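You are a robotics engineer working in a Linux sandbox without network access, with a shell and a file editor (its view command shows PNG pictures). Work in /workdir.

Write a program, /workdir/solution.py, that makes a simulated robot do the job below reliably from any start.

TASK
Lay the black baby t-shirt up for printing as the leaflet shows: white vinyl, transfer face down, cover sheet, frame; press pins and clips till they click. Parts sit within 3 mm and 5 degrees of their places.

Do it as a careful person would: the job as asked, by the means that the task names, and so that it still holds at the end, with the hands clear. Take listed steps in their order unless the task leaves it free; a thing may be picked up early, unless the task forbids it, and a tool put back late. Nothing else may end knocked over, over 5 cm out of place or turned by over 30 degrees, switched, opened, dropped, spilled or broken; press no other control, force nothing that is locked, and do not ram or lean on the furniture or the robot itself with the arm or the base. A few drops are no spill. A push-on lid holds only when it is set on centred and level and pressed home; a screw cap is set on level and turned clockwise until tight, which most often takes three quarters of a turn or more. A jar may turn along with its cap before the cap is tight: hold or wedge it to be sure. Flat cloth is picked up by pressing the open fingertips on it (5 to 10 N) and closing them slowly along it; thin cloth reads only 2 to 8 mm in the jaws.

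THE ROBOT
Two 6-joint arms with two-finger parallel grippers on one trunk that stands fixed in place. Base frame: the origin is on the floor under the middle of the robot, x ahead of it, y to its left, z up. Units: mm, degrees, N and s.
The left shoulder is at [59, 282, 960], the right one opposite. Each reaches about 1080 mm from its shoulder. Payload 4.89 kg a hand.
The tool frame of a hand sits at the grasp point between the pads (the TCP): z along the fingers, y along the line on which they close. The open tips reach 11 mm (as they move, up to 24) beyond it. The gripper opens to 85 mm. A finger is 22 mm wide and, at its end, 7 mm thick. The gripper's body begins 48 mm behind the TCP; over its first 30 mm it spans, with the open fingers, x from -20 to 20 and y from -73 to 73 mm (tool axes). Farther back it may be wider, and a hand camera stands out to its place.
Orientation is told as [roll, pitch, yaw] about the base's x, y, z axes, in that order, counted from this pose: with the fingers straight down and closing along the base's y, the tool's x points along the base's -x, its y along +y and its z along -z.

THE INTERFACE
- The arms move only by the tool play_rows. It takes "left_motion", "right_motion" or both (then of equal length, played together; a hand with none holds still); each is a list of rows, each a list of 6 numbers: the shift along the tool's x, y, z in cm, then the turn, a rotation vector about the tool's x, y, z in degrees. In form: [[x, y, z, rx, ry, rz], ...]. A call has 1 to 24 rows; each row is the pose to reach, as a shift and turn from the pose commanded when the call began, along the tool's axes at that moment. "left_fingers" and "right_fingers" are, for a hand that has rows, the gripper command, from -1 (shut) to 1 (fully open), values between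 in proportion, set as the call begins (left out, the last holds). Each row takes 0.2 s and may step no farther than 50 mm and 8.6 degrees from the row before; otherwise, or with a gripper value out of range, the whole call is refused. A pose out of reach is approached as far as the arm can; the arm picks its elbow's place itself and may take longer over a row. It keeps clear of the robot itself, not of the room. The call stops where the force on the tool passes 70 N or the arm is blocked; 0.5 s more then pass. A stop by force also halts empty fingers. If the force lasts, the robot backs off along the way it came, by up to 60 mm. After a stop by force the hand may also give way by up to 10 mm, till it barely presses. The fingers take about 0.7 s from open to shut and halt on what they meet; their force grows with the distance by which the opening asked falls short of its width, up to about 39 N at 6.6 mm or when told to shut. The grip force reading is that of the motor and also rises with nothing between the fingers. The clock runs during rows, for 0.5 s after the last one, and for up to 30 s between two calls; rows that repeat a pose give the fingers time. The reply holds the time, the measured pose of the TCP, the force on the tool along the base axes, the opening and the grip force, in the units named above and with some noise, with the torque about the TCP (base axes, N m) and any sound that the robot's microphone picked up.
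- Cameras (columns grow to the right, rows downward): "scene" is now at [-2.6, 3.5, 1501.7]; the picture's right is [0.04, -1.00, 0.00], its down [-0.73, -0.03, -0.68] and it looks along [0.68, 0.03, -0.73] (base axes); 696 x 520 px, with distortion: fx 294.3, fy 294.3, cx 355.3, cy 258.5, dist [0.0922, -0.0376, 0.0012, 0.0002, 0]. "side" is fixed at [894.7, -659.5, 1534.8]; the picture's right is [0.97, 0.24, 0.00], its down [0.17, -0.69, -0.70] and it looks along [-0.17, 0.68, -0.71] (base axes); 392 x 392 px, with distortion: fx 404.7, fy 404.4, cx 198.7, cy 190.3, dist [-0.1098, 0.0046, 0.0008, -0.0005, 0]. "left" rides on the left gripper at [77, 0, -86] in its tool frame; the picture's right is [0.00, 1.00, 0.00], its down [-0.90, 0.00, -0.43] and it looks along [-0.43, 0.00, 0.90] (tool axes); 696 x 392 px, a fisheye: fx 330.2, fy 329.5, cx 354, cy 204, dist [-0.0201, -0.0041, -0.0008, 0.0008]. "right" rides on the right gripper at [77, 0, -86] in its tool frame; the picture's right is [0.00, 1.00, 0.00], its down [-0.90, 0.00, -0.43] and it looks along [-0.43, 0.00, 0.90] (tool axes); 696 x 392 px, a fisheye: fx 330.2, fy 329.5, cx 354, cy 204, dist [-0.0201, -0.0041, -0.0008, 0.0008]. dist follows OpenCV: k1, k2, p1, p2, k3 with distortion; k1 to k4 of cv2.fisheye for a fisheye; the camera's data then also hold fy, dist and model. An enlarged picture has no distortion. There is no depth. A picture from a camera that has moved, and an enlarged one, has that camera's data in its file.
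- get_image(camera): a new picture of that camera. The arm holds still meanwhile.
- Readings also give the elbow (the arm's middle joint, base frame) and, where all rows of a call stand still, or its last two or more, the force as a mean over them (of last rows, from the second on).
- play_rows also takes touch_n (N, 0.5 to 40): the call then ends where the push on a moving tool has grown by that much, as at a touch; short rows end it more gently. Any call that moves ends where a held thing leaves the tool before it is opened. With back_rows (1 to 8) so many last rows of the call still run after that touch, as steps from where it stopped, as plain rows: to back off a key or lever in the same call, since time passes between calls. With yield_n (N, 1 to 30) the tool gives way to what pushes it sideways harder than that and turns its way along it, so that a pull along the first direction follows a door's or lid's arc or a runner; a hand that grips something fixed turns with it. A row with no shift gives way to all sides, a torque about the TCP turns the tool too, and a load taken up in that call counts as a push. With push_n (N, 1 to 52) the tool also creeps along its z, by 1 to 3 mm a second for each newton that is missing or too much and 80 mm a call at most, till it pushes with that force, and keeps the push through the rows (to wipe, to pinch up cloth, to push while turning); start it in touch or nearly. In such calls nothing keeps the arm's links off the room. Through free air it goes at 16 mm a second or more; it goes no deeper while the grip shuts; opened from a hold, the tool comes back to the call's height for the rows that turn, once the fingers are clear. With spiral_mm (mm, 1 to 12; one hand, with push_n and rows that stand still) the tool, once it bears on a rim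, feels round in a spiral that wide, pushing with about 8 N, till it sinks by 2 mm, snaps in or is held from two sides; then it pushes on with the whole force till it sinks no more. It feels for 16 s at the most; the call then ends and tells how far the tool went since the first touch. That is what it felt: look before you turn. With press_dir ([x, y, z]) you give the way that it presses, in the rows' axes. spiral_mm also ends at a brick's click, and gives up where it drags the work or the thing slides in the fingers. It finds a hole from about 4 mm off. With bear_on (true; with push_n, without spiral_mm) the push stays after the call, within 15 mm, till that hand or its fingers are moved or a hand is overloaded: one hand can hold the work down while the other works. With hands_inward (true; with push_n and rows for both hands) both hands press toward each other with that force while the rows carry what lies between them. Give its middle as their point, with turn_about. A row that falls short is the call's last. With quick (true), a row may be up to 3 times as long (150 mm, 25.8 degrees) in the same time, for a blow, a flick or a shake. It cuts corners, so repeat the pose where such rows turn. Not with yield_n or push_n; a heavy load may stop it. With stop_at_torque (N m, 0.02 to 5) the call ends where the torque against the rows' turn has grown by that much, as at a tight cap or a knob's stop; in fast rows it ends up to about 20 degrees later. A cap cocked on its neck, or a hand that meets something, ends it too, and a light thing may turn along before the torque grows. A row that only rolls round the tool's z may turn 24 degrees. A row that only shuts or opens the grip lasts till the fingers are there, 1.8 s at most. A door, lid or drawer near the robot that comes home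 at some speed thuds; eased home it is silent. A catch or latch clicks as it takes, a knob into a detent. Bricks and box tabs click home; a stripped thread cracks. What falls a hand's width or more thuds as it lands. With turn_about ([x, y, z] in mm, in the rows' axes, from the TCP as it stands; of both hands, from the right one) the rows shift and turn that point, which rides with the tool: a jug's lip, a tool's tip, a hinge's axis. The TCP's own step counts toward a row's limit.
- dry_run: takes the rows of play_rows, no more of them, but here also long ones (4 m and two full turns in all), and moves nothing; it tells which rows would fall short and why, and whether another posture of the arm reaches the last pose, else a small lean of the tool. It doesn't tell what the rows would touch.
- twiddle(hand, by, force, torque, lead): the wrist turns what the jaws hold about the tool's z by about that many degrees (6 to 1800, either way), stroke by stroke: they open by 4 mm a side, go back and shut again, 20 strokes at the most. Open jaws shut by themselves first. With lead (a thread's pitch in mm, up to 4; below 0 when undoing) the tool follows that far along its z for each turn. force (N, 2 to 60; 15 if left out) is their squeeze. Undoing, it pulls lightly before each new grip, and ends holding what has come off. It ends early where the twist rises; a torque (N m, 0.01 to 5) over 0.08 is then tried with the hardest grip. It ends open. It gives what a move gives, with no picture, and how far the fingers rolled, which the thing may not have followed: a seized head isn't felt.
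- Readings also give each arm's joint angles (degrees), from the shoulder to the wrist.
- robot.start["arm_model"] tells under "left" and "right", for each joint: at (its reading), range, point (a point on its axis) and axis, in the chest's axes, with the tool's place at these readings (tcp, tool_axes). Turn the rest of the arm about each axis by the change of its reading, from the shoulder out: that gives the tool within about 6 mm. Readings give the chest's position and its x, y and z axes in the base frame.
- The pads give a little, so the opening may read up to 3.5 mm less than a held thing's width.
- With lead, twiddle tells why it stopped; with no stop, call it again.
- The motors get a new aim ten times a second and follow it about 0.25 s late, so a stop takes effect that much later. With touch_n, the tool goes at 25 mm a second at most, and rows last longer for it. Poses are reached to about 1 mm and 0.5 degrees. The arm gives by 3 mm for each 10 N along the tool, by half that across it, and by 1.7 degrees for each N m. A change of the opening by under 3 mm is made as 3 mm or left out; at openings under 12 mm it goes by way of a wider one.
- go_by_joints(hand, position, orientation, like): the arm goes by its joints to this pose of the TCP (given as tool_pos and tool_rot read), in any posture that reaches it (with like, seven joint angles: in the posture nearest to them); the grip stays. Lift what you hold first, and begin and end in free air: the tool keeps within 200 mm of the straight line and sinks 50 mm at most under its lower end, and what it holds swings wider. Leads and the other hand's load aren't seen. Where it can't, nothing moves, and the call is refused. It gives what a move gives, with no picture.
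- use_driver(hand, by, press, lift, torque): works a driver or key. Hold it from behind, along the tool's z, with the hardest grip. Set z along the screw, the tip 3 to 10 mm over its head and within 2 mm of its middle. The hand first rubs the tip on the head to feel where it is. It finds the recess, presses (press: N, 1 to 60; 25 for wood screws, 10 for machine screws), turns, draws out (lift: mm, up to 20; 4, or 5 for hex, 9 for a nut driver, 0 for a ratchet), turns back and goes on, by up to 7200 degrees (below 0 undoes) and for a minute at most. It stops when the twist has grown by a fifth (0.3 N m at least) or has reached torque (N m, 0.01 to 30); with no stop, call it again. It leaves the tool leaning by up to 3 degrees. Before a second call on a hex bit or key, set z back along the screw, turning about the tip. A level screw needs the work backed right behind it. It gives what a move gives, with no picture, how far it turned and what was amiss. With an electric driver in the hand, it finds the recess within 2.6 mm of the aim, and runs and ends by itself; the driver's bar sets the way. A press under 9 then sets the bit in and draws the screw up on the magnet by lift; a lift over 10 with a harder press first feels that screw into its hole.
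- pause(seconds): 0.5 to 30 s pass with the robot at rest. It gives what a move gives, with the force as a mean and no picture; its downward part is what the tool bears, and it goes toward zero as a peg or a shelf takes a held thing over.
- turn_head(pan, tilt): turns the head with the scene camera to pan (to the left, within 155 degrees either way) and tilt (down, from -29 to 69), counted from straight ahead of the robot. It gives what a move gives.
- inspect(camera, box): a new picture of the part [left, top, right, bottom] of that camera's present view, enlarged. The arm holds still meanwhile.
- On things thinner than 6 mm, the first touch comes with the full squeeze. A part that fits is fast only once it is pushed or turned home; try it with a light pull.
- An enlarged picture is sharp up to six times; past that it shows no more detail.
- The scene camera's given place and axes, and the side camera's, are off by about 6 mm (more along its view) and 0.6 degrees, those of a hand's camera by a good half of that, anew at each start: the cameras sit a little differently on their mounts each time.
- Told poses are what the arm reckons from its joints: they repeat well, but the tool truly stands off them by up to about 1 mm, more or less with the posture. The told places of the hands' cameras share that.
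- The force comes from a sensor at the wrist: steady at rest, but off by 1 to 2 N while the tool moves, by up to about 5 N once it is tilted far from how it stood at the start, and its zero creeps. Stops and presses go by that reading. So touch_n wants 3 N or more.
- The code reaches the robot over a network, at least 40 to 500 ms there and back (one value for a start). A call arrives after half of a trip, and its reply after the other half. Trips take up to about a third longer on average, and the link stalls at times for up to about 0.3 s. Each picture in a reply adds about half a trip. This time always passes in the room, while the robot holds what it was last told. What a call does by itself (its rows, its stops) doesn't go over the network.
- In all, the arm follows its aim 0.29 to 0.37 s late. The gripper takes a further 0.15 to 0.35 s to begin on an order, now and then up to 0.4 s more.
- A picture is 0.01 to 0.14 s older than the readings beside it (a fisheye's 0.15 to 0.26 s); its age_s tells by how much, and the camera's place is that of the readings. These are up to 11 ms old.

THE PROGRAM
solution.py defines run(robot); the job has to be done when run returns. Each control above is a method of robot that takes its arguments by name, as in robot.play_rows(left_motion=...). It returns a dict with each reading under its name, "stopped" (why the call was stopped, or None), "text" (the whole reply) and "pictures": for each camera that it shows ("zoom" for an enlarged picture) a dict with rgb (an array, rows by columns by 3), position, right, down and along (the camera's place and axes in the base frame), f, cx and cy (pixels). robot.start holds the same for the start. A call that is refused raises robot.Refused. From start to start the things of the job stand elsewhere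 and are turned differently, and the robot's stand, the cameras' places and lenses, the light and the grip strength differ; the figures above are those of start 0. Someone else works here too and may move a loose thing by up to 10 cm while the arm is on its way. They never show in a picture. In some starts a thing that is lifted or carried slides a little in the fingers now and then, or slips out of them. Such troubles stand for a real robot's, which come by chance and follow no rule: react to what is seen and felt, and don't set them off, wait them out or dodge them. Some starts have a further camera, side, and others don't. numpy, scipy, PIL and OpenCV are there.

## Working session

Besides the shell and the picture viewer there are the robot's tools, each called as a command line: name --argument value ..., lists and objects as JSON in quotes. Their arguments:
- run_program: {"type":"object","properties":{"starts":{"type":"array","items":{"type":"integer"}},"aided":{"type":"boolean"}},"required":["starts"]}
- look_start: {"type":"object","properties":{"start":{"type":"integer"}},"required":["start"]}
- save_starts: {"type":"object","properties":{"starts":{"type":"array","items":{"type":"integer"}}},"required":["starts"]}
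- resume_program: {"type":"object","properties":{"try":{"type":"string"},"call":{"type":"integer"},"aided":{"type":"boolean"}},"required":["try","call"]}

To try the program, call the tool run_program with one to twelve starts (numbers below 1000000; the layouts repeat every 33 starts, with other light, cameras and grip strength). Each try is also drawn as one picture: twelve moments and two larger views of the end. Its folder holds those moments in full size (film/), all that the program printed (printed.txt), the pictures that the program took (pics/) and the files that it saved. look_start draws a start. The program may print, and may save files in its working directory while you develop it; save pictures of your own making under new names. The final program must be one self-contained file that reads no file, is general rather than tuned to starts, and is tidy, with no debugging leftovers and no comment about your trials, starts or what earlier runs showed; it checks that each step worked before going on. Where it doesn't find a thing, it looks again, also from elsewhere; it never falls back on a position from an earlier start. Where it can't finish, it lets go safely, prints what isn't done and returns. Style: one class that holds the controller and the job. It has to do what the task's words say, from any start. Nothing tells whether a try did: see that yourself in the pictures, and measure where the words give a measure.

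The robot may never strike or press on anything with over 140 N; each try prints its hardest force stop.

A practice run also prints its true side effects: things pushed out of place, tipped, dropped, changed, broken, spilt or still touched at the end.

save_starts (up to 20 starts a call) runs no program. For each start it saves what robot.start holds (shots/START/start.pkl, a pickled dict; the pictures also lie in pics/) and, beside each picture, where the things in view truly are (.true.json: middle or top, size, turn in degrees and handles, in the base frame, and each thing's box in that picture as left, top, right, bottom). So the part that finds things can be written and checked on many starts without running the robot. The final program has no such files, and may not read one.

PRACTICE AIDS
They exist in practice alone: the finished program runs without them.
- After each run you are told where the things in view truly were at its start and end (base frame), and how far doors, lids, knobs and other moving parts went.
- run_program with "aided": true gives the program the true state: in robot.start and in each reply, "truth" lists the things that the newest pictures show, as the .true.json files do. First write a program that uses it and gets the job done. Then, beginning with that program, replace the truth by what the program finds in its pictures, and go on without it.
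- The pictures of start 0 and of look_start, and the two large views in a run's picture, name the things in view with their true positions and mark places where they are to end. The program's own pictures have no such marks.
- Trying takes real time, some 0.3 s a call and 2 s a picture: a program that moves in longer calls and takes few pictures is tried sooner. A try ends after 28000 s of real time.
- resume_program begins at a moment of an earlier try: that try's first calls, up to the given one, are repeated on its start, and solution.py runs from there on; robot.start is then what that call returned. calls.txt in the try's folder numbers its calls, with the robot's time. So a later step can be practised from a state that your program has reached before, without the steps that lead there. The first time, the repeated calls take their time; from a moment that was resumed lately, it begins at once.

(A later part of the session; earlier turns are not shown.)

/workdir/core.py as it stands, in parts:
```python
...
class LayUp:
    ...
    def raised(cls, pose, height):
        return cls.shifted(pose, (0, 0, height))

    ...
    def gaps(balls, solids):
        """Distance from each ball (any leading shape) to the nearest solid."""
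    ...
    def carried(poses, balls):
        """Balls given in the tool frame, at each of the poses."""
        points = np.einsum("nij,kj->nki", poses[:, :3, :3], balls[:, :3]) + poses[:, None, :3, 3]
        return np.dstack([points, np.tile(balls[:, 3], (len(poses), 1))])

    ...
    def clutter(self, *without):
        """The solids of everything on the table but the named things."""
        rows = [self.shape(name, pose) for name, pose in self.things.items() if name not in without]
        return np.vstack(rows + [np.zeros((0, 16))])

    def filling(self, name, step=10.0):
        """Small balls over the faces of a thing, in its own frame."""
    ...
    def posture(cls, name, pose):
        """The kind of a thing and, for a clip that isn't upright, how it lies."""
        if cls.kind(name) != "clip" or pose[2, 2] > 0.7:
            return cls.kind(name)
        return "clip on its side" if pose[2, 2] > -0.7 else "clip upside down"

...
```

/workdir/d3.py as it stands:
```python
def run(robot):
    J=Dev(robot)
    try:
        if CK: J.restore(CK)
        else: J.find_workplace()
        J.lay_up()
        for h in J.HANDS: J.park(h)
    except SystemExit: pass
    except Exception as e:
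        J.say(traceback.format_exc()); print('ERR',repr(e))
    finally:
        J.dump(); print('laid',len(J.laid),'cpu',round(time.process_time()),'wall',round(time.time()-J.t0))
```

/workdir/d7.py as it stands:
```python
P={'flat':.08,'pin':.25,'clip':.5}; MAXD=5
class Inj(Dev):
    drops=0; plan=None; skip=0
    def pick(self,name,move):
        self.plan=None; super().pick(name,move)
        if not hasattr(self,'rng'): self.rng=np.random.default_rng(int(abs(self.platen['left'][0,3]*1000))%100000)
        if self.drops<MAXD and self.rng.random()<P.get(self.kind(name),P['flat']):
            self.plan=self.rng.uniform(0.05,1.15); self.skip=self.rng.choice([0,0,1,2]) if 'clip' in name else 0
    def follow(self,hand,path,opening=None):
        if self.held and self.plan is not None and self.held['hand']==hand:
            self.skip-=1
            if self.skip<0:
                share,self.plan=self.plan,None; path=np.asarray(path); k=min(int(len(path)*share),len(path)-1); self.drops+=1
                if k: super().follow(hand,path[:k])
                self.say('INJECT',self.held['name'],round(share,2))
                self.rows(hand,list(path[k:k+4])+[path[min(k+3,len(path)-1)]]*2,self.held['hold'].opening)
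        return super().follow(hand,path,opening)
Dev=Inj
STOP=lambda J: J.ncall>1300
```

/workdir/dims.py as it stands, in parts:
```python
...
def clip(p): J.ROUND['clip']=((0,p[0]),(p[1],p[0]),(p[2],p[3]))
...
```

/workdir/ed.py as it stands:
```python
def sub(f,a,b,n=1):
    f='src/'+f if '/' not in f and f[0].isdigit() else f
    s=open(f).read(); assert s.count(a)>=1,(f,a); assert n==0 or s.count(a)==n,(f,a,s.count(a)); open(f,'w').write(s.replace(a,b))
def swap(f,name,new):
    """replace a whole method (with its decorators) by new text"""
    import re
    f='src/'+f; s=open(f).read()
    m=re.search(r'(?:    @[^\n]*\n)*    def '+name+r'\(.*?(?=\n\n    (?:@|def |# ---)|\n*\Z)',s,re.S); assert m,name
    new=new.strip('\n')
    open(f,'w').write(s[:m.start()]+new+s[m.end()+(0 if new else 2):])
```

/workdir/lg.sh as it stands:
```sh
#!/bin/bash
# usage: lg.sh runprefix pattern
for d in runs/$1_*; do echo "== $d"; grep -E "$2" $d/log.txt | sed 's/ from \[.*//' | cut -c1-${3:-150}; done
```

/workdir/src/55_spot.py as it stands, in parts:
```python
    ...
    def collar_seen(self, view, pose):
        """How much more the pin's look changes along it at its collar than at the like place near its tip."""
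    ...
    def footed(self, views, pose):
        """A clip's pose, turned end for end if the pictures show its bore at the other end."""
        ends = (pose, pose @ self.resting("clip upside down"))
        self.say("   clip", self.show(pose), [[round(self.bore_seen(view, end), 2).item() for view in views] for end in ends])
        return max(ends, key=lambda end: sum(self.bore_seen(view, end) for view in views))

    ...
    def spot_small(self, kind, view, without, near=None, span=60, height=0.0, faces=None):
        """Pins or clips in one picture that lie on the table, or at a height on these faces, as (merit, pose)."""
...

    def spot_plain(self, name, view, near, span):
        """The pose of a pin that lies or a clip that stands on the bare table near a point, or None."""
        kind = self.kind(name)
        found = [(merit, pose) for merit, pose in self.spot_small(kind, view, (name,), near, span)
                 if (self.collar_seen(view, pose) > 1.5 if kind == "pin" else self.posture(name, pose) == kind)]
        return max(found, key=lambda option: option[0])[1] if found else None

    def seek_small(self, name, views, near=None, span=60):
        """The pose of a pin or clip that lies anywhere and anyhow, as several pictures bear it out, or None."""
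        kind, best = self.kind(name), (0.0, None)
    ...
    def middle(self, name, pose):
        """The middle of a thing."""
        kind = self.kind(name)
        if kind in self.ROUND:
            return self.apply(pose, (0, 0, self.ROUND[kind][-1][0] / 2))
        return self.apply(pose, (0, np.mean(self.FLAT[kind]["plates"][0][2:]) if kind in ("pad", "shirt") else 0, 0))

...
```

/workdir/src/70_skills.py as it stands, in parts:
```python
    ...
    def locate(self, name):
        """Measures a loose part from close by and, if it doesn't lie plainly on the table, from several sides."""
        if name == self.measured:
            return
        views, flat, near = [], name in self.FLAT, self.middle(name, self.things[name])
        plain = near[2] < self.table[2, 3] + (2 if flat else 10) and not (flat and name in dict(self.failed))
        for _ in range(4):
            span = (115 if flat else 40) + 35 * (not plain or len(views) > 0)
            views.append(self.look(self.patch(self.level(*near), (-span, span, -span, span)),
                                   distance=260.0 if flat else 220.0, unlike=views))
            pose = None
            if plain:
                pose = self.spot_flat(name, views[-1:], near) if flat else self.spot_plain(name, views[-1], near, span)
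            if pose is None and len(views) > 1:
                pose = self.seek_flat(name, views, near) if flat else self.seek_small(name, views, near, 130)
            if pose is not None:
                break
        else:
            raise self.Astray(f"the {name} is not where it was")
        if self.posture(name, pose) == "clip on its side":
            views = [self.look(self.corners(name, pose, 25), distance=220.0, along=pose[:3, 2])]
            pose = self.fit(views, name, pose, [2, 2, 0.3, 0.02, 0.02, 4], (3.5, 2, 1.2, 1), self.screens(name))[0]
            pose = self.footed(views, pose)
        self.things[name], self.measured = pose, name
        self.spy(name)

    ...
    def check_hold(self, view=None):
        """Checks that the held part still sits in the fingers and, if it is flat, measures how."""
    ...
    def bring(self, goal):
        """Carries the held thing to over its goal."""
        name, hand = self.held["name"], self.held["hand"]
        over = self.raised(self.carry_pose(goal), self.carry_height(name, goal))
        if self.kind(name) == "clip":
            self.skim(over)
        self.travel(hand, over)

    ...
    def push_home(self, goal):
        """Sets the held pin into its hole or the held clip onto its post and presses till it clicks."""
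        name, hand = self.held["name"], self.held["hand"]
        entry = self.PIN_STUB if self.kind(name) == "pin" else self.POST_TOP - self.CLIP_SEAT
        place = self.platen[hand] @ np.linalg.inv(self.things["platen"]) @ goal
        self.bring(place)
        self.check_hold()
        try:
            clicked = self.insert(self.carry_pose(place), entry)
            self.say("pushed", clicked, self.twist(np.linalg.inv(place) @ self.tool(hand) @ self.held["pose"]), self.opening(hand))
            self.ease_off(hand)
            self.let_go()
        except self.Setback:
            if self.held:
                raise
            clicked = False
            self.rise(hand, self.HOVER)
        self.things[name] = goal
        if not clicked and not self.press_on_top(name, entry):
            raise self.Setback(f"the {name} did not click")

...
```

```bash
cd /workdir && ./lg.sh 033 "INJECT|SETBACK|dropped|MOVE (clip|pin)|pushed|on top|true-model (clip|pin)" 130 | awk '/INJECT/{p=8} /==/{print} p>0{print; p--}' | cut -c1-130 | head -150
```

```text
== runs/033_start73
[124 t=285] INJECT pin 2 0.24
[125 t=287] dropped at [654.  60. 778. -66.  95.]
[125 t=287] SETBACK the pin 2 left the fingers
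[128 t=290]       true-model pin 2 [ 0.5  0.  -1.1] tilt 95 95 yaw -122.0 -52
[128 t=290] MOVE pin 2 lay right lean 50.0 w 8.0 out [0. 0. 0.]
[154 t=348] pushed True [-0.02 -0.16  2.16 -0.09 -0.8  -0.2 ] 8.1
[346 t=752]       true-model clip 2 [-0.4 -0.  -1.3] tilt 0 0 yaw 44.0 0
[346 t=752] MOVE clip 2 lay left lean 0.0 w 16.0 out [0. 0. 0.]
[390 t=841] INJECT clip 3 0.35
[391 t=842] dropped at [688. -23. 771.   0.   0.]
[391 t=842] SETBACK the clip 3 left the fingers
[394 t=846]       true-model clip 3 [ 0.3  0.7 -1.3] tilt 0 0 yaw 58.0 0
[394 t=846] MOVE clip 3 lay left lean -0.0 w 16.0 out [0. 0. 0.]
[410 t=889] INJECT clip 3 0.15
[411 t=890] dropped at [825.  42. 801. -60.   0.]
[423 t=916] on top True 16.2 -1.463524067379467
[426 t=922]       true-model clip 4 [-0.4  0.9 -1.3] tilt 0 0 yaw 83.0 0
[426 t=922] MOVE clip 4 lay right lean -10.0 w 16.0 out [0. 0. 0.]
[438 t=956] INJECT clip 4 0.68
[439 t=957] dropped at [719.  96. 750.  35.   0.]
[439 t=957] SETBACK the clip 4 left the fingers
[445 t=969]       true-model clip 4 [-0.8  1.  -2.3] tilt 90 0 yaw -123.0 0
[445 t=969] MOVE clip 4 lay right lean 0.0 w 16.0 out [0. 0. 0.]
[455 t=992] SETBACK the fingers missed the clip 4
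[461 t=1004]       true-model clip 4 [-0.6 -0.4 -2.3] tilt 90 0 yaw -122.0 0
[461 t=1004] MOVE clip 4 lay right lean -0.0 w 16.0 out [0. 0. 0.]
[549 t=1214] INJECT clip 4 0.29
[550 t=1215] dropped at [748. 121. 771. 150.  90.]
[550 t=1215] SETBACK the clip 4 left the fingers
[553 t=1219]       true-model clip 4 [ 1.7 -1.  -2.3] tilt 90 0 yaw -152.0 0
[553 t=1219] MOVE clip 4 lay right lean 0.0 w 16.0 out [0. 0. 0.]
[562 t=1239] SETBACK the fingers missed the clip 4
[568 t=1250]       true-model clip 4 [-0.3  1.8 -2.3] tilt 90 0 yaw -153.0 0
[568 t=1250] MOVE clip 4 lay right lean -0.0 w 16.0 out [0. 0. 0.]
== runs/033_start76
[368 t=857] INJECT clip 3 0.26
[369 t=859] dropped at [621.  81. 748. -17.   0.]
[369 t=859] SETBACK the clip 3 left the fingers
[376 t=873]       true-model clip 3 [ 0.4 -0.4  0.6] tilt 90 90 yaw -148.0 122
[378 t=881]       true-model clip 2 [-0.2  0.1  0.6] tilt 0 0 yaw -26.0 0
[378 t=881] MOVE clip 2 lay left lean -0.0 w 16.0 out [0. 0. 0.]
[393 t=915] INJECT clip 2 1.15
[394 t=916] dropped at [689. 142. 799. -90.   0.]
[394 t=916] SETBACK the clip 2 left the fingers
[400 t=930]       true-model clip 2 [-0.3  0.3  1.8] tilt 0 0 yaw -123.0 0
[409 t=962]       true-model clip 3 [0.6 0.3 0.4] tilt 90 90 yaw -148.0 121
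[409 t=962] MOVE clip 3 lay right lean 50.0 w 16.0 out [0. 0. 0.]
[435 t=1016] pushed True [ 0.48  0.14 -0.17 -0.17 -1.3   0.03] 15.6
[450 t=1052] SETBACK the clip 2 is not where it was
[589 t=1520] INJECT clip 1 0.39
[590 t=1522] dropped at [775. -41. 801. 135.   0.]
[608 t=1562] on top True 25.900000000000002 -1.5270677083864257
[619 t=1595] SETBACK the clip 4 is not where it was
[676 t=1830] SETBACK the clip 4 is not where it was
[736 t=2079] SETBACK the clip 4 is not where it was
[780 t=2253] SETBACK the clip 4 is not where it was
[808 t=2341] SETBACK the clip 4 is not where it was
== runs/033_start78
[90 t=208] INJECT pad 0.58
[91 t=210] dropped at [ 782. -115.  801.   -2.    0.]
[91 t=210] SETBACK the pad left the fingers
[98 t=231] SETBACK the pad is not where it was
[150 t=357]       true-model pin 2 [ 0.1 -0.4 -0.7] tilt 95 95 yaw 121.0 121
[150 t=357] MOVE pin 2 lay right lean 45.0 w 8.0 out [0. 0. 0.]
[174 t=403] pushed True [-0.05 -0.24  0.51  0.01 -0.5   0.2 ] 8.0
[183 t=423]       true-model pin 1 [ 0.3  0.5 -0.7] tilt 95 95 yaw -69.0 -69
[194 t=450] INJECT pin 1 1.12
[195 t=451] dropped at [782.  23. 792.  30.   0.]
[195 t=451] SETBACK the pin 1 left the fingers
[203 t=486] SETBACK the pin 1 is not where it was
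[248 t=665] SETBACK the pin 1 is not where it was
[293 t=829] SETBACK the pin 1 is not where it was
[335 t=984] SETBACK the pin 1 is not where it was
[380 t=1149] SETBACK the pin 1 is not where it was
== runs/033_start79
[163 t=369] INJECT pin 2 0.11
[164 t=371] dropped at [ 800.   94.  821. -138.   95.]
[164 t=371] SETBACK the pin 2 left the fingers
[169 t=381]       true-model pin 2 [-0.3  1.1  0. ] tilt 95 95 yaw 75.0 169
[169 t=381] MOVE pin 2 shift left lean 0.0 w 8.0 out [0. 0. 0.]
[177 t=398] dropped at [768. 118. 778. 170.  95.]
[177 t=398] SETBACK the pin 2 left the fingers
[182 t=406]       true-model pin 2 [-0.6  0.2  0. ] tilt 95 95 yaw -89.0 176
[193 t=437] INJECT pin 2 0.24
[194 t=438] dropped at [764.  98. 801. 154.  70.]
[194 t=438] SETBACK the pin 2 left the fingers
[201 t=459]       true-model pin 2 [ 0.4 -0.5  0. ] tilt 95 95 yaw -108.0 159
[201 t=459] MOVE pin 2 lay right lean 45.0 w 8.0 out [0. 0. 0.]
[211 t=481] dropped at [730. 119. 847. 159.  95.]
[211 t=481] SETBACK the pin 2 left the fingers
[213 t=485]       true-model pin 2 [ 0.6 -0.   0. ] tilt 95 95 yaw -108.0 158
[432 t=939] INJECT clip 4 0.74
[433 t=941] dropped at [737.  79. 800. -43.   0.]
[433 t=941] SETBACK the clip 4 left the fingers
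[437 t=947]       true-model clip 4 [1.8 2.7 2.3] tilt 29 0 yaw 22.0 0
[439 t=964]       true-model clip 3 [-1.2  0.8 -0.2] tilt 0 0 yaw -106.0 0
[439 t=964] MOVE clip 3 lay left lean 0.0 w 16.0 out [0. 0. 0.]
[447 t=981] INJECT clip 3 0.56
[448 t=983] dropped at [680.  97. 758. -16.   0.]
[448 t=983] SETBACK the clip 3 left the fingers
[455 t=998]       true-model clip 3 [-0.7  0.4  0.8] tilt 90 90 yaw -70.0 21
[457 t=1006]       true-model clip 2 [-1.  -0.5 -0.2] tilt 0 0 yaw 29.0 0
[457 t=1006] MOVE clip 2 lay left lean -0.0 w 16.0 out [0. 0. 0.]
[484 t=1052] pushed True [-0.83 -0.32 -0.11  0.17  0.27 -0.01] 15.6
[494 t=1070]       true-model clip 4 [3.9 0.8 3.8] tilt 29 0 yaw 22.0 0
```

```bash
cd /workdir && echo 73; awk -F'[][ ]' '$2>=438 && $2<=600' runs/033_start73/log.txt | grep -v "==\|   pin" | cut -c1-170 | head -60; echo 79;  awk -F'[][ ]' '($2>=163 && $2<=215) || ($2>=432)' runs/033_start79/log.txt | grep -v "==\|   pin\|   cand\|   clip\|>>\|push \|stock" | cut -c1-190 | head -130
```

```text
73
[438 t=956] INJECT clip 4 0.68
[439 t=957] dropped at [719.  96. 750.  35.   0.]
[439 t=957] SETBACK the clip 4 left the fingers
[442 t=961]    clip [725. 110. 729. -29.  90.] [[-0.0], [-0.0]]
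[445 t=969]    clip [734. 105. 721.  -0.   0.] [[-0.0], [-0.76]]
[445 t=969]       true-model clip 4 [-0.8  1.  -2.3] tilt 90 0 yaw -123.0 0
[445 t=969] MOVE clip 4 lay right lean 0.0 w 16.0 out [0. 0. 0.] from [734. 105. 721.  -0.   0.] goal [ 739. -143.  770.  -90.    0.]
[448 t=979] remeasure clip 4 0.44 [ 0.5  0.6  0.   0.   0.  -0. ]
[453 t=989] down False [ 0.32 -0.37  0.63] [-0.8  0.8  0.8]
[454 t=991] width 22.3 37.8 [-0.8  1.1  1.7]
[455 t=992] SETBACK the fingers missed the clip 4
[458 t=996]    clip [742. 102. 729. 148.  90.] [[-0.0], [-0.0]]
[461 t=1004]    clip [736. 106. 721.   0.   0.] [[-0.0], [-0.77]]
[461 t=1004]       true-model clip 4 [-0.6 -0.4 -2.3] tilt 90 0 yaw -122.0 0
[461 t=1004] MOVE clip 4 lay right lean -0.0 w 16.0 out [0. 0. 0.] from [736. 106. 721.   0.   0.] goal [ 739. -143.  770.  -90.    0.]
[463 t=1012] remeasure clip 4 0.42 [ 0.42  0.64  0.    0.   -0.   -0.  ]
[465 t=1018] down False [ 0.14 -0.42 -0.07] [-0.6  1.1  2. ]
[466 t=1020] width 21.7 37.9 [-0.6  0.9  2. ]
[467 t=1021] SETBACK the fingers missed the clip 4
[470 t=1025]    clip [744. 102. 729. 151.  90.] [[-0.0], [-0.0]]
[473 t=1033]    clip [737. 106. 721.   0.   0.] [[-0.0], [-0.77]]
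[473 t=1033]       true-model clip 4 [-1.3 -0.4 -2.3] tilt 90 0 yaw -119.0 0
[473 t=1033] MOVE clip 4 lay right lean -0.0 w 16.0 out [0. 0. 0.] from [737. 106. 721.   0.   0.] goal [ 739. -143.  770.  -75.    0.]
[475 t=1039] remeasure clip 4 0.5 [ 0.7   1.22 -0.01 -0.   -0.   -0.  ]
[477 t=1046] down False [-0.25  0.21 -0.26] [-0.9  1.3  1.7]
[478 t=1047] width 22.0 38.0 [-0.3  1.2  1.7]
[479 t=1048] SETBACK the fingers missed the clip 4
[482 t=1052]    clip [730. 111. 729. -24.  90.] [[-0.0], [-0.0]]
[485 t=1060]    clip [730. 110. 729. -24.  90.] [[-0.0], [-0.02]]
[485 t=1060]    clip [730. 111. 729. -24.  90.] [[-0.0], [-0.0]]
[485 t=1060]    clip [730. 111. 729. -29.  90.] [[-0.0, -0.0], [-0.0, -0.03]]
[485 t=1060]    cand 0.0 0.72 [738.5  107.43 729.35]
[485 t=1060]    clip [730. 110. 729. -24.  90.] [[-0.0], [-0.02]]
[485 t=1060]    clip [730. 111. 729. -29.  90.] [[-0.0, -0.0], [-0.03, -0.0]]
[485 t=1060]    cand 0.0 0.72 [738.18 106.48 729.35]
[488 t=1069]    clip [730. 112. 729. -29.  90.] [[0.42], [-0.0]]
[488 t=1069]       true-model clip 4 [ 0.2 -0.8 -0.7] tilt 90 90 yaw -120.0 -29
[493 t=1087]    clip [808. 254. 721.   0.   0.] [[-0.0], [-0.81]]
[493 t=1087]       true-model clip 1 [-0.4  1.1 -1.3] tilt 0 0 yaw -62.0 0
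[493 t=1087] MOVE clip 1 lay left lean -20.0 w 16.0 out [0. 0. 0.] from [808. 254. 721.   0.   0.] goal [ 739. -143.  770.  -90.    0.]
[497 t=1102] remeasure clip 1 1.0 [-0.31  0.41 -0.01  0.    0.   -0.  ]
[500 t=1110] down False [ 0.06 -0.04  0.15] [-0.1 -0.7  0.4]
[501 t=1112] width 15.5 38.0 [ 0.1 -0.9  0.5]
[503 t=1115] lifted 15.5 [-0.1 -0.3 -0.7] [0.05, 0.02, -0.03]
[521 t=1146]    >> heard: snap 15.5 85.2
[521 t=1146]    push -0@7.3 4@7.5 1@3.2 1@1.6 4@1.2 8@1.1 11@1.1 13@0.8 16@0.8 20@0.7 22@-0.0
[521 t=1146] pushed True [-0.49 -1.33  0.03  0.31  0.31 -0.26] 15.5
[531 t=1161]    clip [730. 111. 729. -27.  90.] [[-0.0], [-0.0]]
[533 t=1166]    clip [731. 111. 729. -29.  90.] [[-0.0], [-0.0]]
[533 t=1166]    clip [730. 111. 729. -27.  90.] [[-0.0], [-0.0]]
[533 t=1166]    clip [731. 111. 729. -29.  90.] [[0.0, -0.0], [-0.0, -0.0]]
[533 t=1166]    cand 0.0 0.84 [738.43 106.69 729.35]
[533 t=1166]    clip [731. 111. 729. -29.  90.] [[-0.0], [-0.0]]
[533 t=1166]    clip [731. 111. 729. -29.  90.] [[-0.0, 0.0], [-0.0, -0.0]]
[533 t=1166]    cand 0.0 0.85 [738.5  106.85 729.35]
[535 t=1174]    clip [730. 112. 729. -29.  90.] [[0.42], [-0.0]]
[535 t=1174]       true-model clip 4 [-0.2 -0.1 -0.9] tilt 90 90 yaw -120.0 -29
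[535 t=1174] MOVE clip 4 shift right lean -0.0 w 16.0 out [0. 0. 0.] from [730. 112. 729. -29.  90.] goal [748. 121. 729. 150.  90.]
[540 t=1191] remeasure clip 4 1.0 [ 0.02  0.45 -0.54  0.04 -0.    0.  ]
[543 t=1199] down False [-0.01  0.12  0.6 ] [-1.   0.9  1.9]
79
[163 t=369] INJECT pin 2 0.11
[164 t=371] dropped at [ 800.   94.  821. -138.   95.]
[164 t=371] SETBACK the pin 2 left the fingers
[169 t=381]       true-model pin 2 [-0.3  1.1  0. ] tilt 95 95 yaw 75.0 169
[169 t=381] MOVE pin 2 shift left lean 0.0 w 8.0 out [0. 0. 0.] from [768. 117. 728. 169.  95.] goal [785. 164. 728. 150.  95.]
[171 t=386] remeasure pin 2 0.43 [-0.04 -1.14  0.44 -1.06 -0.   -0.09]
[174 t=394] down True [ 0.01 -0.49 -0.92] [0.4 0.2 0.9]
[175 t=395] width 7.9 41.1 [ 0.9  0.4 -0.1]
[177 t=398] dropped at [768. 118. 778. 170.  95.]
[177 t=398] SETBACK the pin 2 left the fingers
[182 t=406]       true-model pin 2 [-0.6  0.2  0. ] tilt 95 95 yaw -89.0 176
[182 t=406] MOVE pin 2 lay right lean -40.0 w 8.0 out [0. 0. 0.] from [762. 132. 728. 176.  95.] goal [782.  72. 731.  90.   0.]
[187 t=422] remeasure pin 2 0.43 [-0.1  -0.5   1.13 -0.   -0.   -0.  ]
[189 t=429] down True [ 0.06 -0.35 -0.82] [-0.8  0.2 -2.1]
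[190 t=431] width 7.9 41.8 [-1.3  0.3 -2.4]
[192 t=434] lifted 7.9 [-1.7  0.7 -3.7] [-0.07, -0.49, 0.0]
[193 t=437] INJECT pin 2 0.24
[194 t=438] dropped at [764.  98. 801. 154.  70.]
[194 t=438] SETBACK the pin 2 left the fingers
[201 t=459]       true-model pin 2 [ 0.4 -0.5  0. ] tilt 95 95 yaw -108.0 159
[201 t=459] MOVE pin 2 lay right lean 45.0 w 8.0 out [0. 0. 0.] from [730. 120. 728. 159.  95.] goal [782.  72. 731.  45.   0.]
[204 t=467] remeasure pin 2 0.47 [ 0.   0.2  0.   0.  -0.   0. ]
[207 t=475] down True [-0.3  -0.31 -1.  ] [-0.4  0.5 -2. ]
[208 t=476] width 7.9 41.5 [-1.1  0.6 -2.2]
[210 t=480] lifted 7.9 [-0.5  0.4 -3.7] [-0.15, -0.35, 0.03]
[211 t=481] dropped at [730. 119. 847. 159.  95.]
[211 t=481] SETBACK the pin 2 left the fingers
[213 t=485]       true-model pin 2 [ 0.6 -0.   0. ] tilt 95 95 yaw -108.0 158
[213 t=485] MOVE pin 2 lay left lean -40.0 w 8.0 out [0. 0. 0.] from [723. 122. 728. 158.  95.] goal [782.  72. 731.  45.   0.]
[432 t=939] INJECT clip 4 0.74
[433 t=941] dropped at [737.  79. 800. -43.   0.]
[433 t=941] SETBACK the clip 4 left the fingers
[437 t=947]       true-model clip 4 [1.8 2.7 2.3] tilt 29 0 yaw 22.0 0
[439 t=964]       true-model clip 3 [-1.2  0.8 -0.2] tilt 0 0 yaw -106.0 0
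[439 t=964] MOVE clip 3 lay left lean 0.0 w 16.0 out [0. 0. 0.] from [610. 103. 720.  -0.   0.] goal [739.  91. 769. -30.   0.]
[441 t=968] remeasure clip 3 1.0 [-0.79  1.06 -0.   -0.    0.    0.  ]
[443 t=975] down False [ 0.71  0.42 -0.61] [-1.3  0.3  1.2]
[444 t=976] width 15.6 42.1 [-1.4  0.2  1.2]
[446 t=979] lifted 15.6 [-0.7  0.2  0.4] [-0.05, -0.13, -0.01]
[447 t=981] INJECT clip 3 0.56
[448 t=983] dropped at [680.  97. 758. -16.   0.]
[448 t=983] SETBACK the clip 3 left the fingers
[455 t=998]       true-model clip 3 [-0.7  0.4  0.8] tilt 90 90 yaw -70.0 21
[457 t=1006]       true-model clip 2 [-1.  -0.5 -0.2] tilt 0 0 yaw 29.0 0
[457 t=1006] MOVE clip 2 lay left lean -0.0 w 16.0 out [0. 0. 0.] from [624. -92. 720.  -0.   0.] goal [739.  91. 769. -75.   0.]
[459 t=1010] remeasure clip 2 1.0 [-1.21 -0.72 -0.01 -0.   -0.    0.  ]
[464 t=1020] down False [-0.6   0.24  0.29] [-1.5 -0.2  0.8]
[465 t=1021] width 15.6 41.7 [-1.4 -0.3  0.6]
[467 t=1024] lifted 15.6 [-1.3  0.5  0.3] [-0.11, -0.23, -0.03]
[484 t=1052] pushed True [-0.83 -0.32 -0.11  0.17  0.27 -0.01] 15.6
[494 t=1070]       true-model clip 4 [3.9 0.8 3.8] tilt 29 0 yaw 22.0 0
[494 t=1070] MOVE clip 4 lay left lean -10.0 w 16.0 out [0. 0. 0.] from [722.  55. 763.   0.   0.] goal [739. -93. 769.   0.   0.]
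[497 t=1084] remeasure clip 4 0.53 [-0.52 -1.02 -0.01 -0.    0.   -0.  ]
[500 t=1092] down False [ 0.43  0.47 -0.18] [-0.8  0.2  1.1]
[501 t=1093] width 16.1 41.3 [-0.5  0.9  2.5]
[503 t=1096] lifted 16.1 [-0.9  0.3  0.7] [-0.09, -0.17, -0.03]
[526 t=1129] pushed False [ 5.09  1.12 -5.73  0.19 -0.93 -0.26] 15.6
[540 t=1152]    push
[540 t=1152] on top False -0.4 -4.016342245503552
[541 t=1154] SETBACK the clip 4 did not click
[548 t=1170]       true-model clip 4 [-0.2 -1.   0.4] tilt 90 90 yaw 178.0 88
[550 t=1175]       true-model clip 1 [ 0.1  1.4 -0.2] tilt 0 0 yaw -86.0 0
[550 t=1175] MOVE clip 1 lay left lean 10.0 w 16.0 out [-4.  0.  0.] from [704.  -8. 720.  -0.   0.] goal [ 825.   91.  769. -135.    0.]
[552 t=1181] remeasure clip 1 hidden
[554 t=1187] down False [ 0.16 -0.47 -0.46] [-0.8  0.6  0.5]
[555 t=1188] width 16.1 41.7 [-0.9  0.8  0.8]
[559 t=1194] lifted 16.1 [-0.2 -0.4  0.2] [0.03, -0.06, 0.01]
[575 t=1225] pushed True [-0.44 -0.57 -0.49 -0.   -0.1  -0.3 ] 15.6
[585 t=1238]       true-model clip 3 [ 0.6  1.4 -1.2] tilt 90 0 yaw -70.0 0
[585 t=1238] MOVE clip 3 lay right lean -0.0 w 16.0 out [0. 0. 0.] from [674.  85. 720.   0.   0.] goal [739. -93. 769.  45.   0.]
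[590 t=1253] remeasure clip 3 0.46 [-0.19 -0.99 -0.    0.    0.   -0.  ]
[594 t=1262] down False [-0.36  0.46  0.09] [-0.2 -0.2 -0.9]
[595 t=1263] width 21.6 41.8 [-0.3 -0.1 -1.1]
[596 t=1265] SETBACK the fingers missed the clip 3
[604 t=1282]       true-model clip 3 [ 0.8 -0.6 -1.2] tilt 90 90 yaw -71.0 19
[604 t=1282] MOVE clip 3 shift left lean 0.0 w 16.0 out [0. 0. 0.] from [666.  82. 729.  19.  90.] goal [648.  71. 728. 150.  90.]
[609 t=1299] remeasure clip 3 1.0 [ 0.03 -0.62  1.95  0.04  0.    0.  ]
[613 t=1307] down False [ 0.05 -0.53  0.06] [-0.9  0.1  0.6]
[614 t=1309] width 15.6 41.1 [-1.   0.2  0.6]
[616 t=1312] lifted 15.6 [-0.3  0.2  0.2] [-0.05, -0.1, 0.0]
[621 t=1325] set down [0.31 0.01 0.53]
[629 t=1340]       true-model clip 3 [-0.3  0.7  1.1] tilt 90 90 yaw 60.0 149
[629 t=1340] MOVE clip 3 lay right lean 50.0 w 16.0 out [0. 0. 0.] from [650.  70. 727. 149.  90.] goal [739. -93. 769.  45.   0.]
[633 t=1353] remeasure clip 3 1.0 [-0.    0.08  0.67 -0.16 -0.    0.  ]
[636 t=1361] down False [-0.1   0.55  0.04] [-0.1  0.8 -2.7]
[637 t=1362] width 15.6 42.1 [-0.5  0.4 -2. ]
[639 t=1365] lifted 15.6 [-0.3  0.4 -3.7] [-0.2, -0.31, 0.03]
[656 t=1397] pushed True [ 0.71  0.09 -0.37 -0.03 -1.1   0.26] 15.6
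[670 t=1429]       true-model clip 4 [-0.2 -2.3  0.3] tilt 90 90 yaw 178.0 -92
[670 t=1429] SETBACK no way was found to take the clip 4
[693 t=1507]       true-model clip 4 [ 0.2 -1.4 -0.4] tilt 90 90 yaw 178.0 -93
[693 t=1507] SETBACK no way was found to take the clip 4
[716 t=1588]       true-model clip 4 [ 0.1 -1.3 -0.6] tilt 90 90 yaw 178.0 -93
[716 t=1588] SETBACK no way was found to take the clip 4
[739 t=1674]       true-model clip 4 [ 0.4  0.3 -1. ] tilt 90 90 yaw 178.0 -92
[739 t=1674] MOVE clip 4 shift right lean -20.0 w 18.0 out [0. 0. 0.] from [757. -53. 774. -92.  90.] goal [ 793. -166.  728. -105.   90.]
[741 t=1679] remeasure clip 4 1.0 [ 0.02  1.67 -0.52 -0.34 -0.    0.  ]
[743 t=1685] down False [-0.46 -0.37  0.32] [1.8 0.1 0.5]
[744 t=1687] width 18.0 41.8 [ 1.3 -0.1  1.4]
[746 t=1690] lifted 18.0 [ 1.9 -0.4 -0.3] [0.04, 0.29, -0.02]
[750 t=1700] set down [0.37 0.21 0.79]
[760 t=1724]       true-model clip 4 [ 0.1  0.6 -0.3] tilt 90 90 yaw 164.0 -105
[760 t=1724] MOVE clip 4 lay right lean 50.0 w 16.0 out [0. 0. 0.] from [ 791. -166.  728. -105.   90.] goal [825. -93. 769. 120.   0.]
[763 t=1734] remeasure clip 4 1.0 [ 0.    0.49 -0.1   0.34 -0.   -0.  ]
[767 t=1743] down False [-0.11  0.09 -0.33] [-0.8 -0.6 -1.7]
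[768 t=1744] width 15.6 41.6 [-1.  -0.7 -1.8]
[770 t=1747] lifted 15.6 [-0.4 -0.4 -2.4] [0.23, -0.08, -0.05]
[785 t=1781] pushed True [-0.32  0.14  0.23 -0.08 -0.2   0.19] 15.6
[793 t=1792] review clip 1 0.88 [0.17 0.78 0.01]
[793 t=1792] review clip 2 0.88 [-0.3   0.99  0.01]
[793 t=1792] review clip 3 0.64 [-0.23  0.64 -0.  ]
[793 t=1792] review clip 4 0.75 [-0.54  0.32 -0.  ]
```

```bash
cd /workdir && awk -F'[][ ]' '$2>=90 && $2<=150' runs/033_start78/log.txt | grep -v "==\|   pin\|   cand\|   clip" | cut -c1-200 | head -24; cat runs/0{26,27,28,29,30,31,32,33}_*/log.txt | grep -o "remeasure clip . [0-9.]*" | awk '{print $4}' | sort -n | head -20 | tr '\n' ' '
```

```text
[90 t=208] INJECT pad 0.58
[91 t=210] dropped at [ 782. -115.  801.   -2.    0.]
[91 t=210] SETBACK the pad left the fingers
[95 t=218] seek pad 0.89 [(0.72, 1.0), (0.62, 0.0)] [ 793. -119.  774.   10.   14.]
[95 t=218]       true-model pad [-0.4 -0.3 -1.8] tilt 15 14 yaw 9.0 10
[95 t=218] MOVE pad lay right lean -2.0 w 3.0 out [0. 0. 0.] from [ 793. -119.  774.   10.   14.] goal [782. -50. 744. -90.   0.]
[98 t=231] remeasure pad 0.1 [ 0.39 -0.33 -0.08 -0.01 -0.04  0.15]
[98 t=231] SETBACK the pad is not where it was
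[102 t=239] seek pad 0.87 [(0.75, 1.0), (0.63, 0.0)] [797. -90. 769.   9.  13.]
[102 t=239]       true-model pad [ 1.3  0.5 -3. ] tilt 13 13 yaw 9.0 9
[102 t=239] MOVE pad shift left lean 12.0 w 26 out [0. 0. 0.] from [797. -90. 769.   9.  13.] goal [808. 191. 721. 150.   0.]
[106 t=259] remeasure pad 0.42 [ 0.39 -0.52 -0.25 -0.    0.   -0.01]
[108 t=266] down False [-0.13  0.2   0.04] [-0.3  0.2  1.5]
[109 t=267] width 21.6 42.7 [-0.3  0.8  1.1]
[111 t=271] lifted 21.6 [-0.1  0.4 -0.2] [0.02, -0.04, -0.01]
[112 t=271] hold 0.95 [ 0.53  0.68 -1.65 -0.49  0.84  0.28]
[112 t=271]       true-model pad [ 0.3 -0.3 -0.8] tilt 13 13 yaw 9.0 9
[115 t=279] hold 0.85 [-0.18  0.08 -0.65 -0.05 -0.32  0.19]
[115 t=279]       true-model pad [-0.6  0.2 -0.8] tilt 0 0 yaw 150.0 150
[117 t=286] set down [ 0.1  -0.14 -0.14]
[123 t=296] seek pad 0.92 [(0.89, 1.0), (0.74, 0.0), (0.89, 1.0)] [808. 191. 721. 150.   1.]
[123 t=296]       true-model pad [-0.5  0.1 -0.6] tilt 0 0 yaw 150.0 150
[123 t=296] MOVE pad lay right lean 24.0 w 3.0 out [0. 0. 0.] from [808. 191. 721. 150.   0.] goal [782. -50. 744. -90.   0.]
[127 t=312] remeasure pad 0.88 [-0.1  -0.14  0.87 -0.01 -0.   -0.01]
 0.0 0.0 0.0 0.0 0.0 0.0 0.24 0.28 0.36 0.42 0.42 0.44 0.46 0.48 0.48 0.48 0.48 0.5 0.53 
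```

```bash
cd /workdir && cat > e1.py <<'EOF'
from ed import *
swap('55_spot.py','spot_plain','''
    def spot_plain(self, name, view, near, span):
        """The pose of a pin that clearly lies, or a clip that clearly stands, on the bare table near a point, or None."""
        kind = self.kind(name)
        for merit, pose in sorted(self.spot_small(kind, view, (name,), near, span), key=lambda option: -option[0]):
            if self.collar_seen(view, pose) > 1.5 if kind == "pin" else merit > 0.62 and self.posture(name, pose) == kind:
                return pose
        return None
''')
sub('70_skills.py','''            pose = self.footed(views, pose)
''','''            sunk = -self.gaps(self.carried(pose[None], self.filling(name)), self.clutter(name)).min()
            pose = self.raised(self.footed(views, pose), np.clip(sunk + 0.6, 0, 3))
''')
sub('70_skills.py','''        self.bring(place)
        self.check_hold()
        try:
''','''        try:
            self.bring(place)
            self.check_hold()
''')
sub('70_skills.py','''            if self.held:
                raise
            clicked = False
''','''            if self.held or np.linalg.norm((self.middle(name, self.things[name]) - goal[:3, 3])[:2]) > 25:
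                raise
            clicked = False
''')
sub('70_skills.py','''        """Sets the held pin into its hole or the held clip onto its post and presses till it clicks."""
''','''        """Sets the held pin into its hole or clip onto its post, where it may also drop, and presses till it clicks."""
''')
EOF
python3 e1.py; cat d3.py d7.py > /tmp/d37.py; ./build.sh /tmp/d37.py
```

```text
(no output)
```

run_program --starts '[80,81,82,83]' --aided true

```text
start 80: the program ran to its end; ended at 1165 s after 527 calls; force stops 1, the hardest at 70 N; side effects: none; picture: runs/034_start80/film.png
truly, at the start (base frame, mm): silicone pad middle [763.0, 155.0, 732.0], turned -89.0 degrees; black baby t-shirt middle [981.0, 201.0, 735.0], turned 129.0 degrees; white vinyl sheet middle [845.0, -278.0, 729.0], turned -89.0 degrees; sunrise transfer card middle [980.0, -272.0, 729.0], turned -91.0 degrees; brown cover sheet middle [670.0, -281.0, 729.0], turned -90.0 degrees; hold-down frame middle [938.0, -65.0, 732.0], turned -94.0 degrees; register pin middle [661.0, 61.0, 726.0], turned -178.0 degrees; register pin middle [646.0, -42.0, 726.0], turned -154.0 degrees; push clip middle [756.0, -202.0, 729.0], turned -5.0 degrees; push clip middle [714.0, 61.0, 729.0], turned 151.0 degrees; push clip middle [696.0, -101.0, 729.0], turned -60.0 degrees; push clip middle [778.0, -163.0, 729.0], turned -133.0 degrees; grooved post middle [900.0, -482.0, 802.0], turned -90.0 degrees; pin block middle [650.0, 165.0, 727.0], turned -90.0 degrees; grooved post middle [962.0, -482.0, 802.0], turned -90.0 degrees; mountain panel middle [899.0, -585.0, 795.0], turned -90.0 degrees
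truly, at the end (base frame, mm): silicone pad middle [807.0, -49.0, 755.0], turned -90.0 degrees; black baby t-shirt middle [811.0, -50.0, 764.0], turned -90.0 degrees; white vinyl sheet middle [773.0, -51.0, 771.0], turned -90.0 degrees; sunrise transfer card middle [773.0, -51.0, 772.0], turned -90.0 degrees; brown cover sheet middle [772.0, -51.0, 773.0], turned -90.0 degrees; hold-down frame middle [783.0, -51.0, 777.0], turned -90.0 degrees; register pin middle [782.0, -123.0, 756.0], turned -88.0 degrees; register pin middle [782.0, 23.0, 756.0], turned -145.0 degrees; push clip middle [739.0, 42.0, 778.0], turned -95.0 degrees; push clip middle [825.0, 42.0, 778.0], turned 58.0 degrees; push clip middle [739.0, -142.0, 778.0], turned -150.0 degrees; push clip middle [825.0, -142.0, 778.0], turned 177.0 degrees; microfibre cloth middle [782.0, 502.0, 903.0], its own corners [[658.0, 372.0, 903.0], [902.0, 376.0, 904.0], [900.0, 623.0, 903.0], [657.0, 619.0, 904.0]], 100% lying open
laid 12 cpu 85 wall 1234

start 81: the program ran to its end; ended at 1910 s after 543 calls; force stops 0; side effects: none; picture: runs/034_start81/film.png
truly, at the start (base frame, mm): silicone pad middle [720.0, 207.0, 732.0], turned -86.0 degrees; black baby t-shirt middle [984.0, 250.0, 735.0], turned -84.0 degrees; white vinyl sheet middle [786.0, -222.0, 729.0], turned -88.0 degrees; sunrise transfer card middle [926.0, -222.0, 729.0], turned -87.0 degrees; brown cover sheet middle [647.0, -212.0, 729.0], turned -89.0 degrees; hold-down frame middle [889.0, 20.0, 732.0], turned -87.0 degrees; register pin middle [621.0, -41.0, 726.0], turned 98.0 degrees; register pin middle [741.0, 119.0, 726.0], turned 180.0 degrees; push clip middle [828.0, 313.0, 729.0], turned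 20.0 degrees; push clip middle [574.0, 12.0, 729.0], turned 65.0 degrees; push clip middle [605.0, 87.0, 729.0], turned 60.0 degrees; push clip middle [604.0, 284.0, 729.0], turned -30.0 degrees; pin block middle [600.0, 215.0, 727.0], turned -90.0 degrees; grooved post middle [850.0, -432.0, 802.0], turned -90.0 degrees; grooved post middle [912.0, -432.0, 802.0], turned -90.0 degrees; mountain panel middle [849.0, -535.0, 795.0], turned -90.0 degrees
truly, at the end (base frame, mm): silicone pad middle [756.0, 0.0, 755.0], turned -90.0 degrees; black baby t-shirt middle [984.0, 250.0, 735.0], turned -84.0 degrees; white vinyl sheet middle [786.0, -222.0, 729.0], turned -88.0 degrees; sunrise transfer card middle [926.0, -222.0, 729.0], turned -87.0 degrees; brown cover sheet middle [647.0, -212.0, 729.0], turned -89.0 degrees; hold-down frame middle [889.0, 20.0, 732.0], turned -87.0 degrees; register pin middle [695.0, -67.0, 752.0], turned -152.0 degrees; register pin middle [732.0, 72.0, 756.0], turned -135.0 degrees; push clip middle [828.0, 313.0, 729.0], turned 20.0 degrees; push clip middle [574.0, 12.0, 729.0], turned 65.0 degrees; push clip middle [605.0, 87.0, 729.0], turned 60.0 degrees; push clip middle [604.0, 284.0, 729.0], turned -30.0 degrees; grooved post middle [850.0, -432.0, 802.0], turned -90.0 degrees; grooved post middle [912.0, -432.0, 802.0], turned -90.0 degrees; microfibre cloth middle [732.0, 552.0, 903.0], its own corners [[608.0, 422.0, 903.0], [852.0, 426.0, 904.0], [850.0, 673.0, 903.0], [607.0, 669.0, 904.0]], 100% lying open; mountain panel middle [849.0, -535.0, 795.0], turned -90.0 degrees
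truly, parts that move: small spray bottle trigger turns from 0 (shut) to 20 (open) degrees: -0 at the start, -0 to -0 on the way, -0 at the end
ERR Astray('the pin 2 was not found')
laid 2 cpu 1966 wall 3444

start 82: the program ran to its end; ended at 1370 s after 373 calls; force stops 0; side effects: lay pin0 on the floor; picture: runs/034_start82/film.png
truly, at the start (base frame, mm): silicone pad middle [800.0, 164.0, 732.0], turned -89.0 degrees; black baby t-shirt middle [989.0, 160.0, 735.0], turned 90.0 degrees; white vinyl sheet middle [840.0, -281.0, 729.0], turned -86.0 degrees; sunrise transfer card middle [980.0, -272.0, 729.0], turned -91.0 degrees; brown cover sheet middle [687.0, -266.0, 729.0], turned -83.0 degrees; hold-down frame middle [962.0, -56.0, 732.0], turned -78.0 degrees; register pin middle [681.0, 30.0, 726.0], turned 39.0 degrees; register pin middle [684.0, 280.0, 726.0], turned -69.0 degrees; push clip middle [811.0, 261.0, 729.0], turned 59.0 degrees; push clip middle [655.0, 97.0, 729.0], turned 67.0 degrees; push clip middle [696.0, -66.0, 729.0], turned -101.0 degrees; push clip middle [623.0, -82.0, 729.0], turned 143.0 degrees; pin block middle [650.0, 165.0, 727.0], turned -90.0 degrees; microfibre cloth middle [782.0, 502.0, 903.0], its own corners [[658.0, 372.0, 903.0], [902.0, 376.0, 904.0], [900.0, 623.0, 903.0], [657.0, 619.0, 904.0]], 100% lying open; sponge middle [960.0, 390.0, 916.0]; grooved post middle [900.0, -482.0, 802.0], turned -90.0 degrees
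truly, at the end (base frame, mm): silicone pad middle [806.0, -50.0, 755.0], turned -90.0 degrees; black baby t-shirt middle [989.0, 160.0, 735.0], turned 90.0 degrees; white vinyl sheet middle [840.0, -281.0, 729.0], turned -86.0 degrees; sunrise transfer card middle [980.0, -272.0, 729.0], turned -91.0 degrees; brown cover sheet middle [687.0, -266.0, 729.0], turned -83.0 degrees; hold-down frame middle [962.0, -56.0, 732.0], turned -78.0 degrees; register pin middle [281.0, -53.0, 6.0], turned 15.0 degrees; register pin middle [782.0, -123.0, 757.0], turned -90.0 degrees; push clip middle [811.0, 261.0, 729.0], turned 59.0 degrees; push clip middle [655.0, 97.0, 729.0], turned 67.0 degrees; push clip middle [696.0, -66.0, 729.0], turned -101.0 degrees; push clip middle [623.0, -82.0, 729.0], turned 143.0 degrees; sponge middle [960.0, 390.0, 916.0]; small spray bottle middle [1100.0, 420.0, 1012.0], turned -90.0 degrees; leaflet middle [1126.0, -160.0, 865.0], turned -90.0 degrees; pin block middle [650.0, 165.0, 727.0], turned -90.0 degrees
truly, parts that move: right double base unit door turns from 0 (shut) to 108 (open) degrees: 0 at the start, 0 to 0 on the way, 0 at the end
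ERR Astray('the pin 1 is not where it was')
laid 2 cpu 891 wall 1984

start 83: the program ran to its end; ended at 1307 s after 581 calls; force stops 0; side effects: none; picture: runs/034_start83/film.png
truly, at the start (base frame, mm): silicone pad middle [784.0, 137.0, 732.0], turned -88.0 degrees; black baby t-shirt middle [1003.0, 189.0, 735.0], turned -146.0 degrees; white vinyl sheet middle [787.0, -287.0, 729.0], turned -87.0 degrees; sunrise transfer card middle [930.0, -272.0, 729.0], turned -91.0 degrees; brown cover sheet middle [637.0, -255.0, 729.0], turned -85.0 degrees; hold-down frame middle [913.0, -63.0, 732.0], turned -84.0 degrees; register pin middle [656.0, -61.0, 726.0], turned -84.0 degrees; register pin middle [587.0, -94.0, 726.0], turned 70.0 degrees; push clip middle [585.0, 10.0, 729.0], turned 126.0 degrees; push clip middle [709.0, 261.0, 729.0], turned 45.0 degrees; push clip middle [658.0, 167.0, 729.0], turned -13.0 degrees; push clip middle [664.0, 70.0, 729.0], turned 120.0 degrees; microfibre cloth middle [732.0, 502.0, 903.0], its own corners [[608.0, 372.0, 903.0], [852.0, 376.0, 904.0], [850.0, 623.0, 903.0], [607.0, 619.0, 904.0]], 100% lying open; sponge middle [910.0, 390.0, 916.0]; pin block middle [600.0, 165.0, 727.0], turned -90.0 degrees; small spray bottle middle [1050.0, 420.0, 1012.0], turned -90.0 degrees
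truly, at the end (base frame, mm): silicone pad middle [756.0, -50.0, 755.0], turned -90.0 degrees; black baby t-shirt middle [761.0, -50.0, 764.0], turned -90.0 degrees; white vinyl sheet middle [723.0, -50.0, 771.0], turned -90.0 degrees; sunrise transfer card middle [722.0, -51.0, 772.0], turned -90.0 degrees; brown cover sheet middle [723.0, -50.0, 773.0], turned -90.0 degrees; hold-down frame middle [732.0, -49.0, 777.0], turned 90.0 degrees; register pin middle [732.0, 23.0, 756.0], turned 175.0 degrees; register pin middle [732.0, -123.0, 756.0], turned -52.0 degrees; push clip middle [689.0, -142.0, 778.0], turned 102.0 degrees; push clip middle [775.0, -142.0, 778.0], turned 120.0 degrees; push clip middle [775.0, 42.0, 778.0], turned -58.0 degrees; push clip middle [689.0, 42.0, 778.0], turned 28.0 degrees; microfibre cloth middle [732.0, 502.0, 903.0], its own corners [[608.0, 372.0, 903.0], [852.0, 376.0, 904.0], [850.0, 623.0, 903.0], [607.0, 619.0, 904.0]], 100% lying open; pin block middle [600.0, 165.0, 727.0], turned -90.0 degrees
truly, parts that move: small spray bottle trigger turns from 0 (shut) to 20 (open) degrees: -0 at the start, -0 to -0 on the way, -0 at the end; right double base unit door turns from 0 (shut) to 108 (open) degrees: 0 at the start, 0 to 0 on the way, 0 at the end
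laid 12 cpu 111 wall 1371
```

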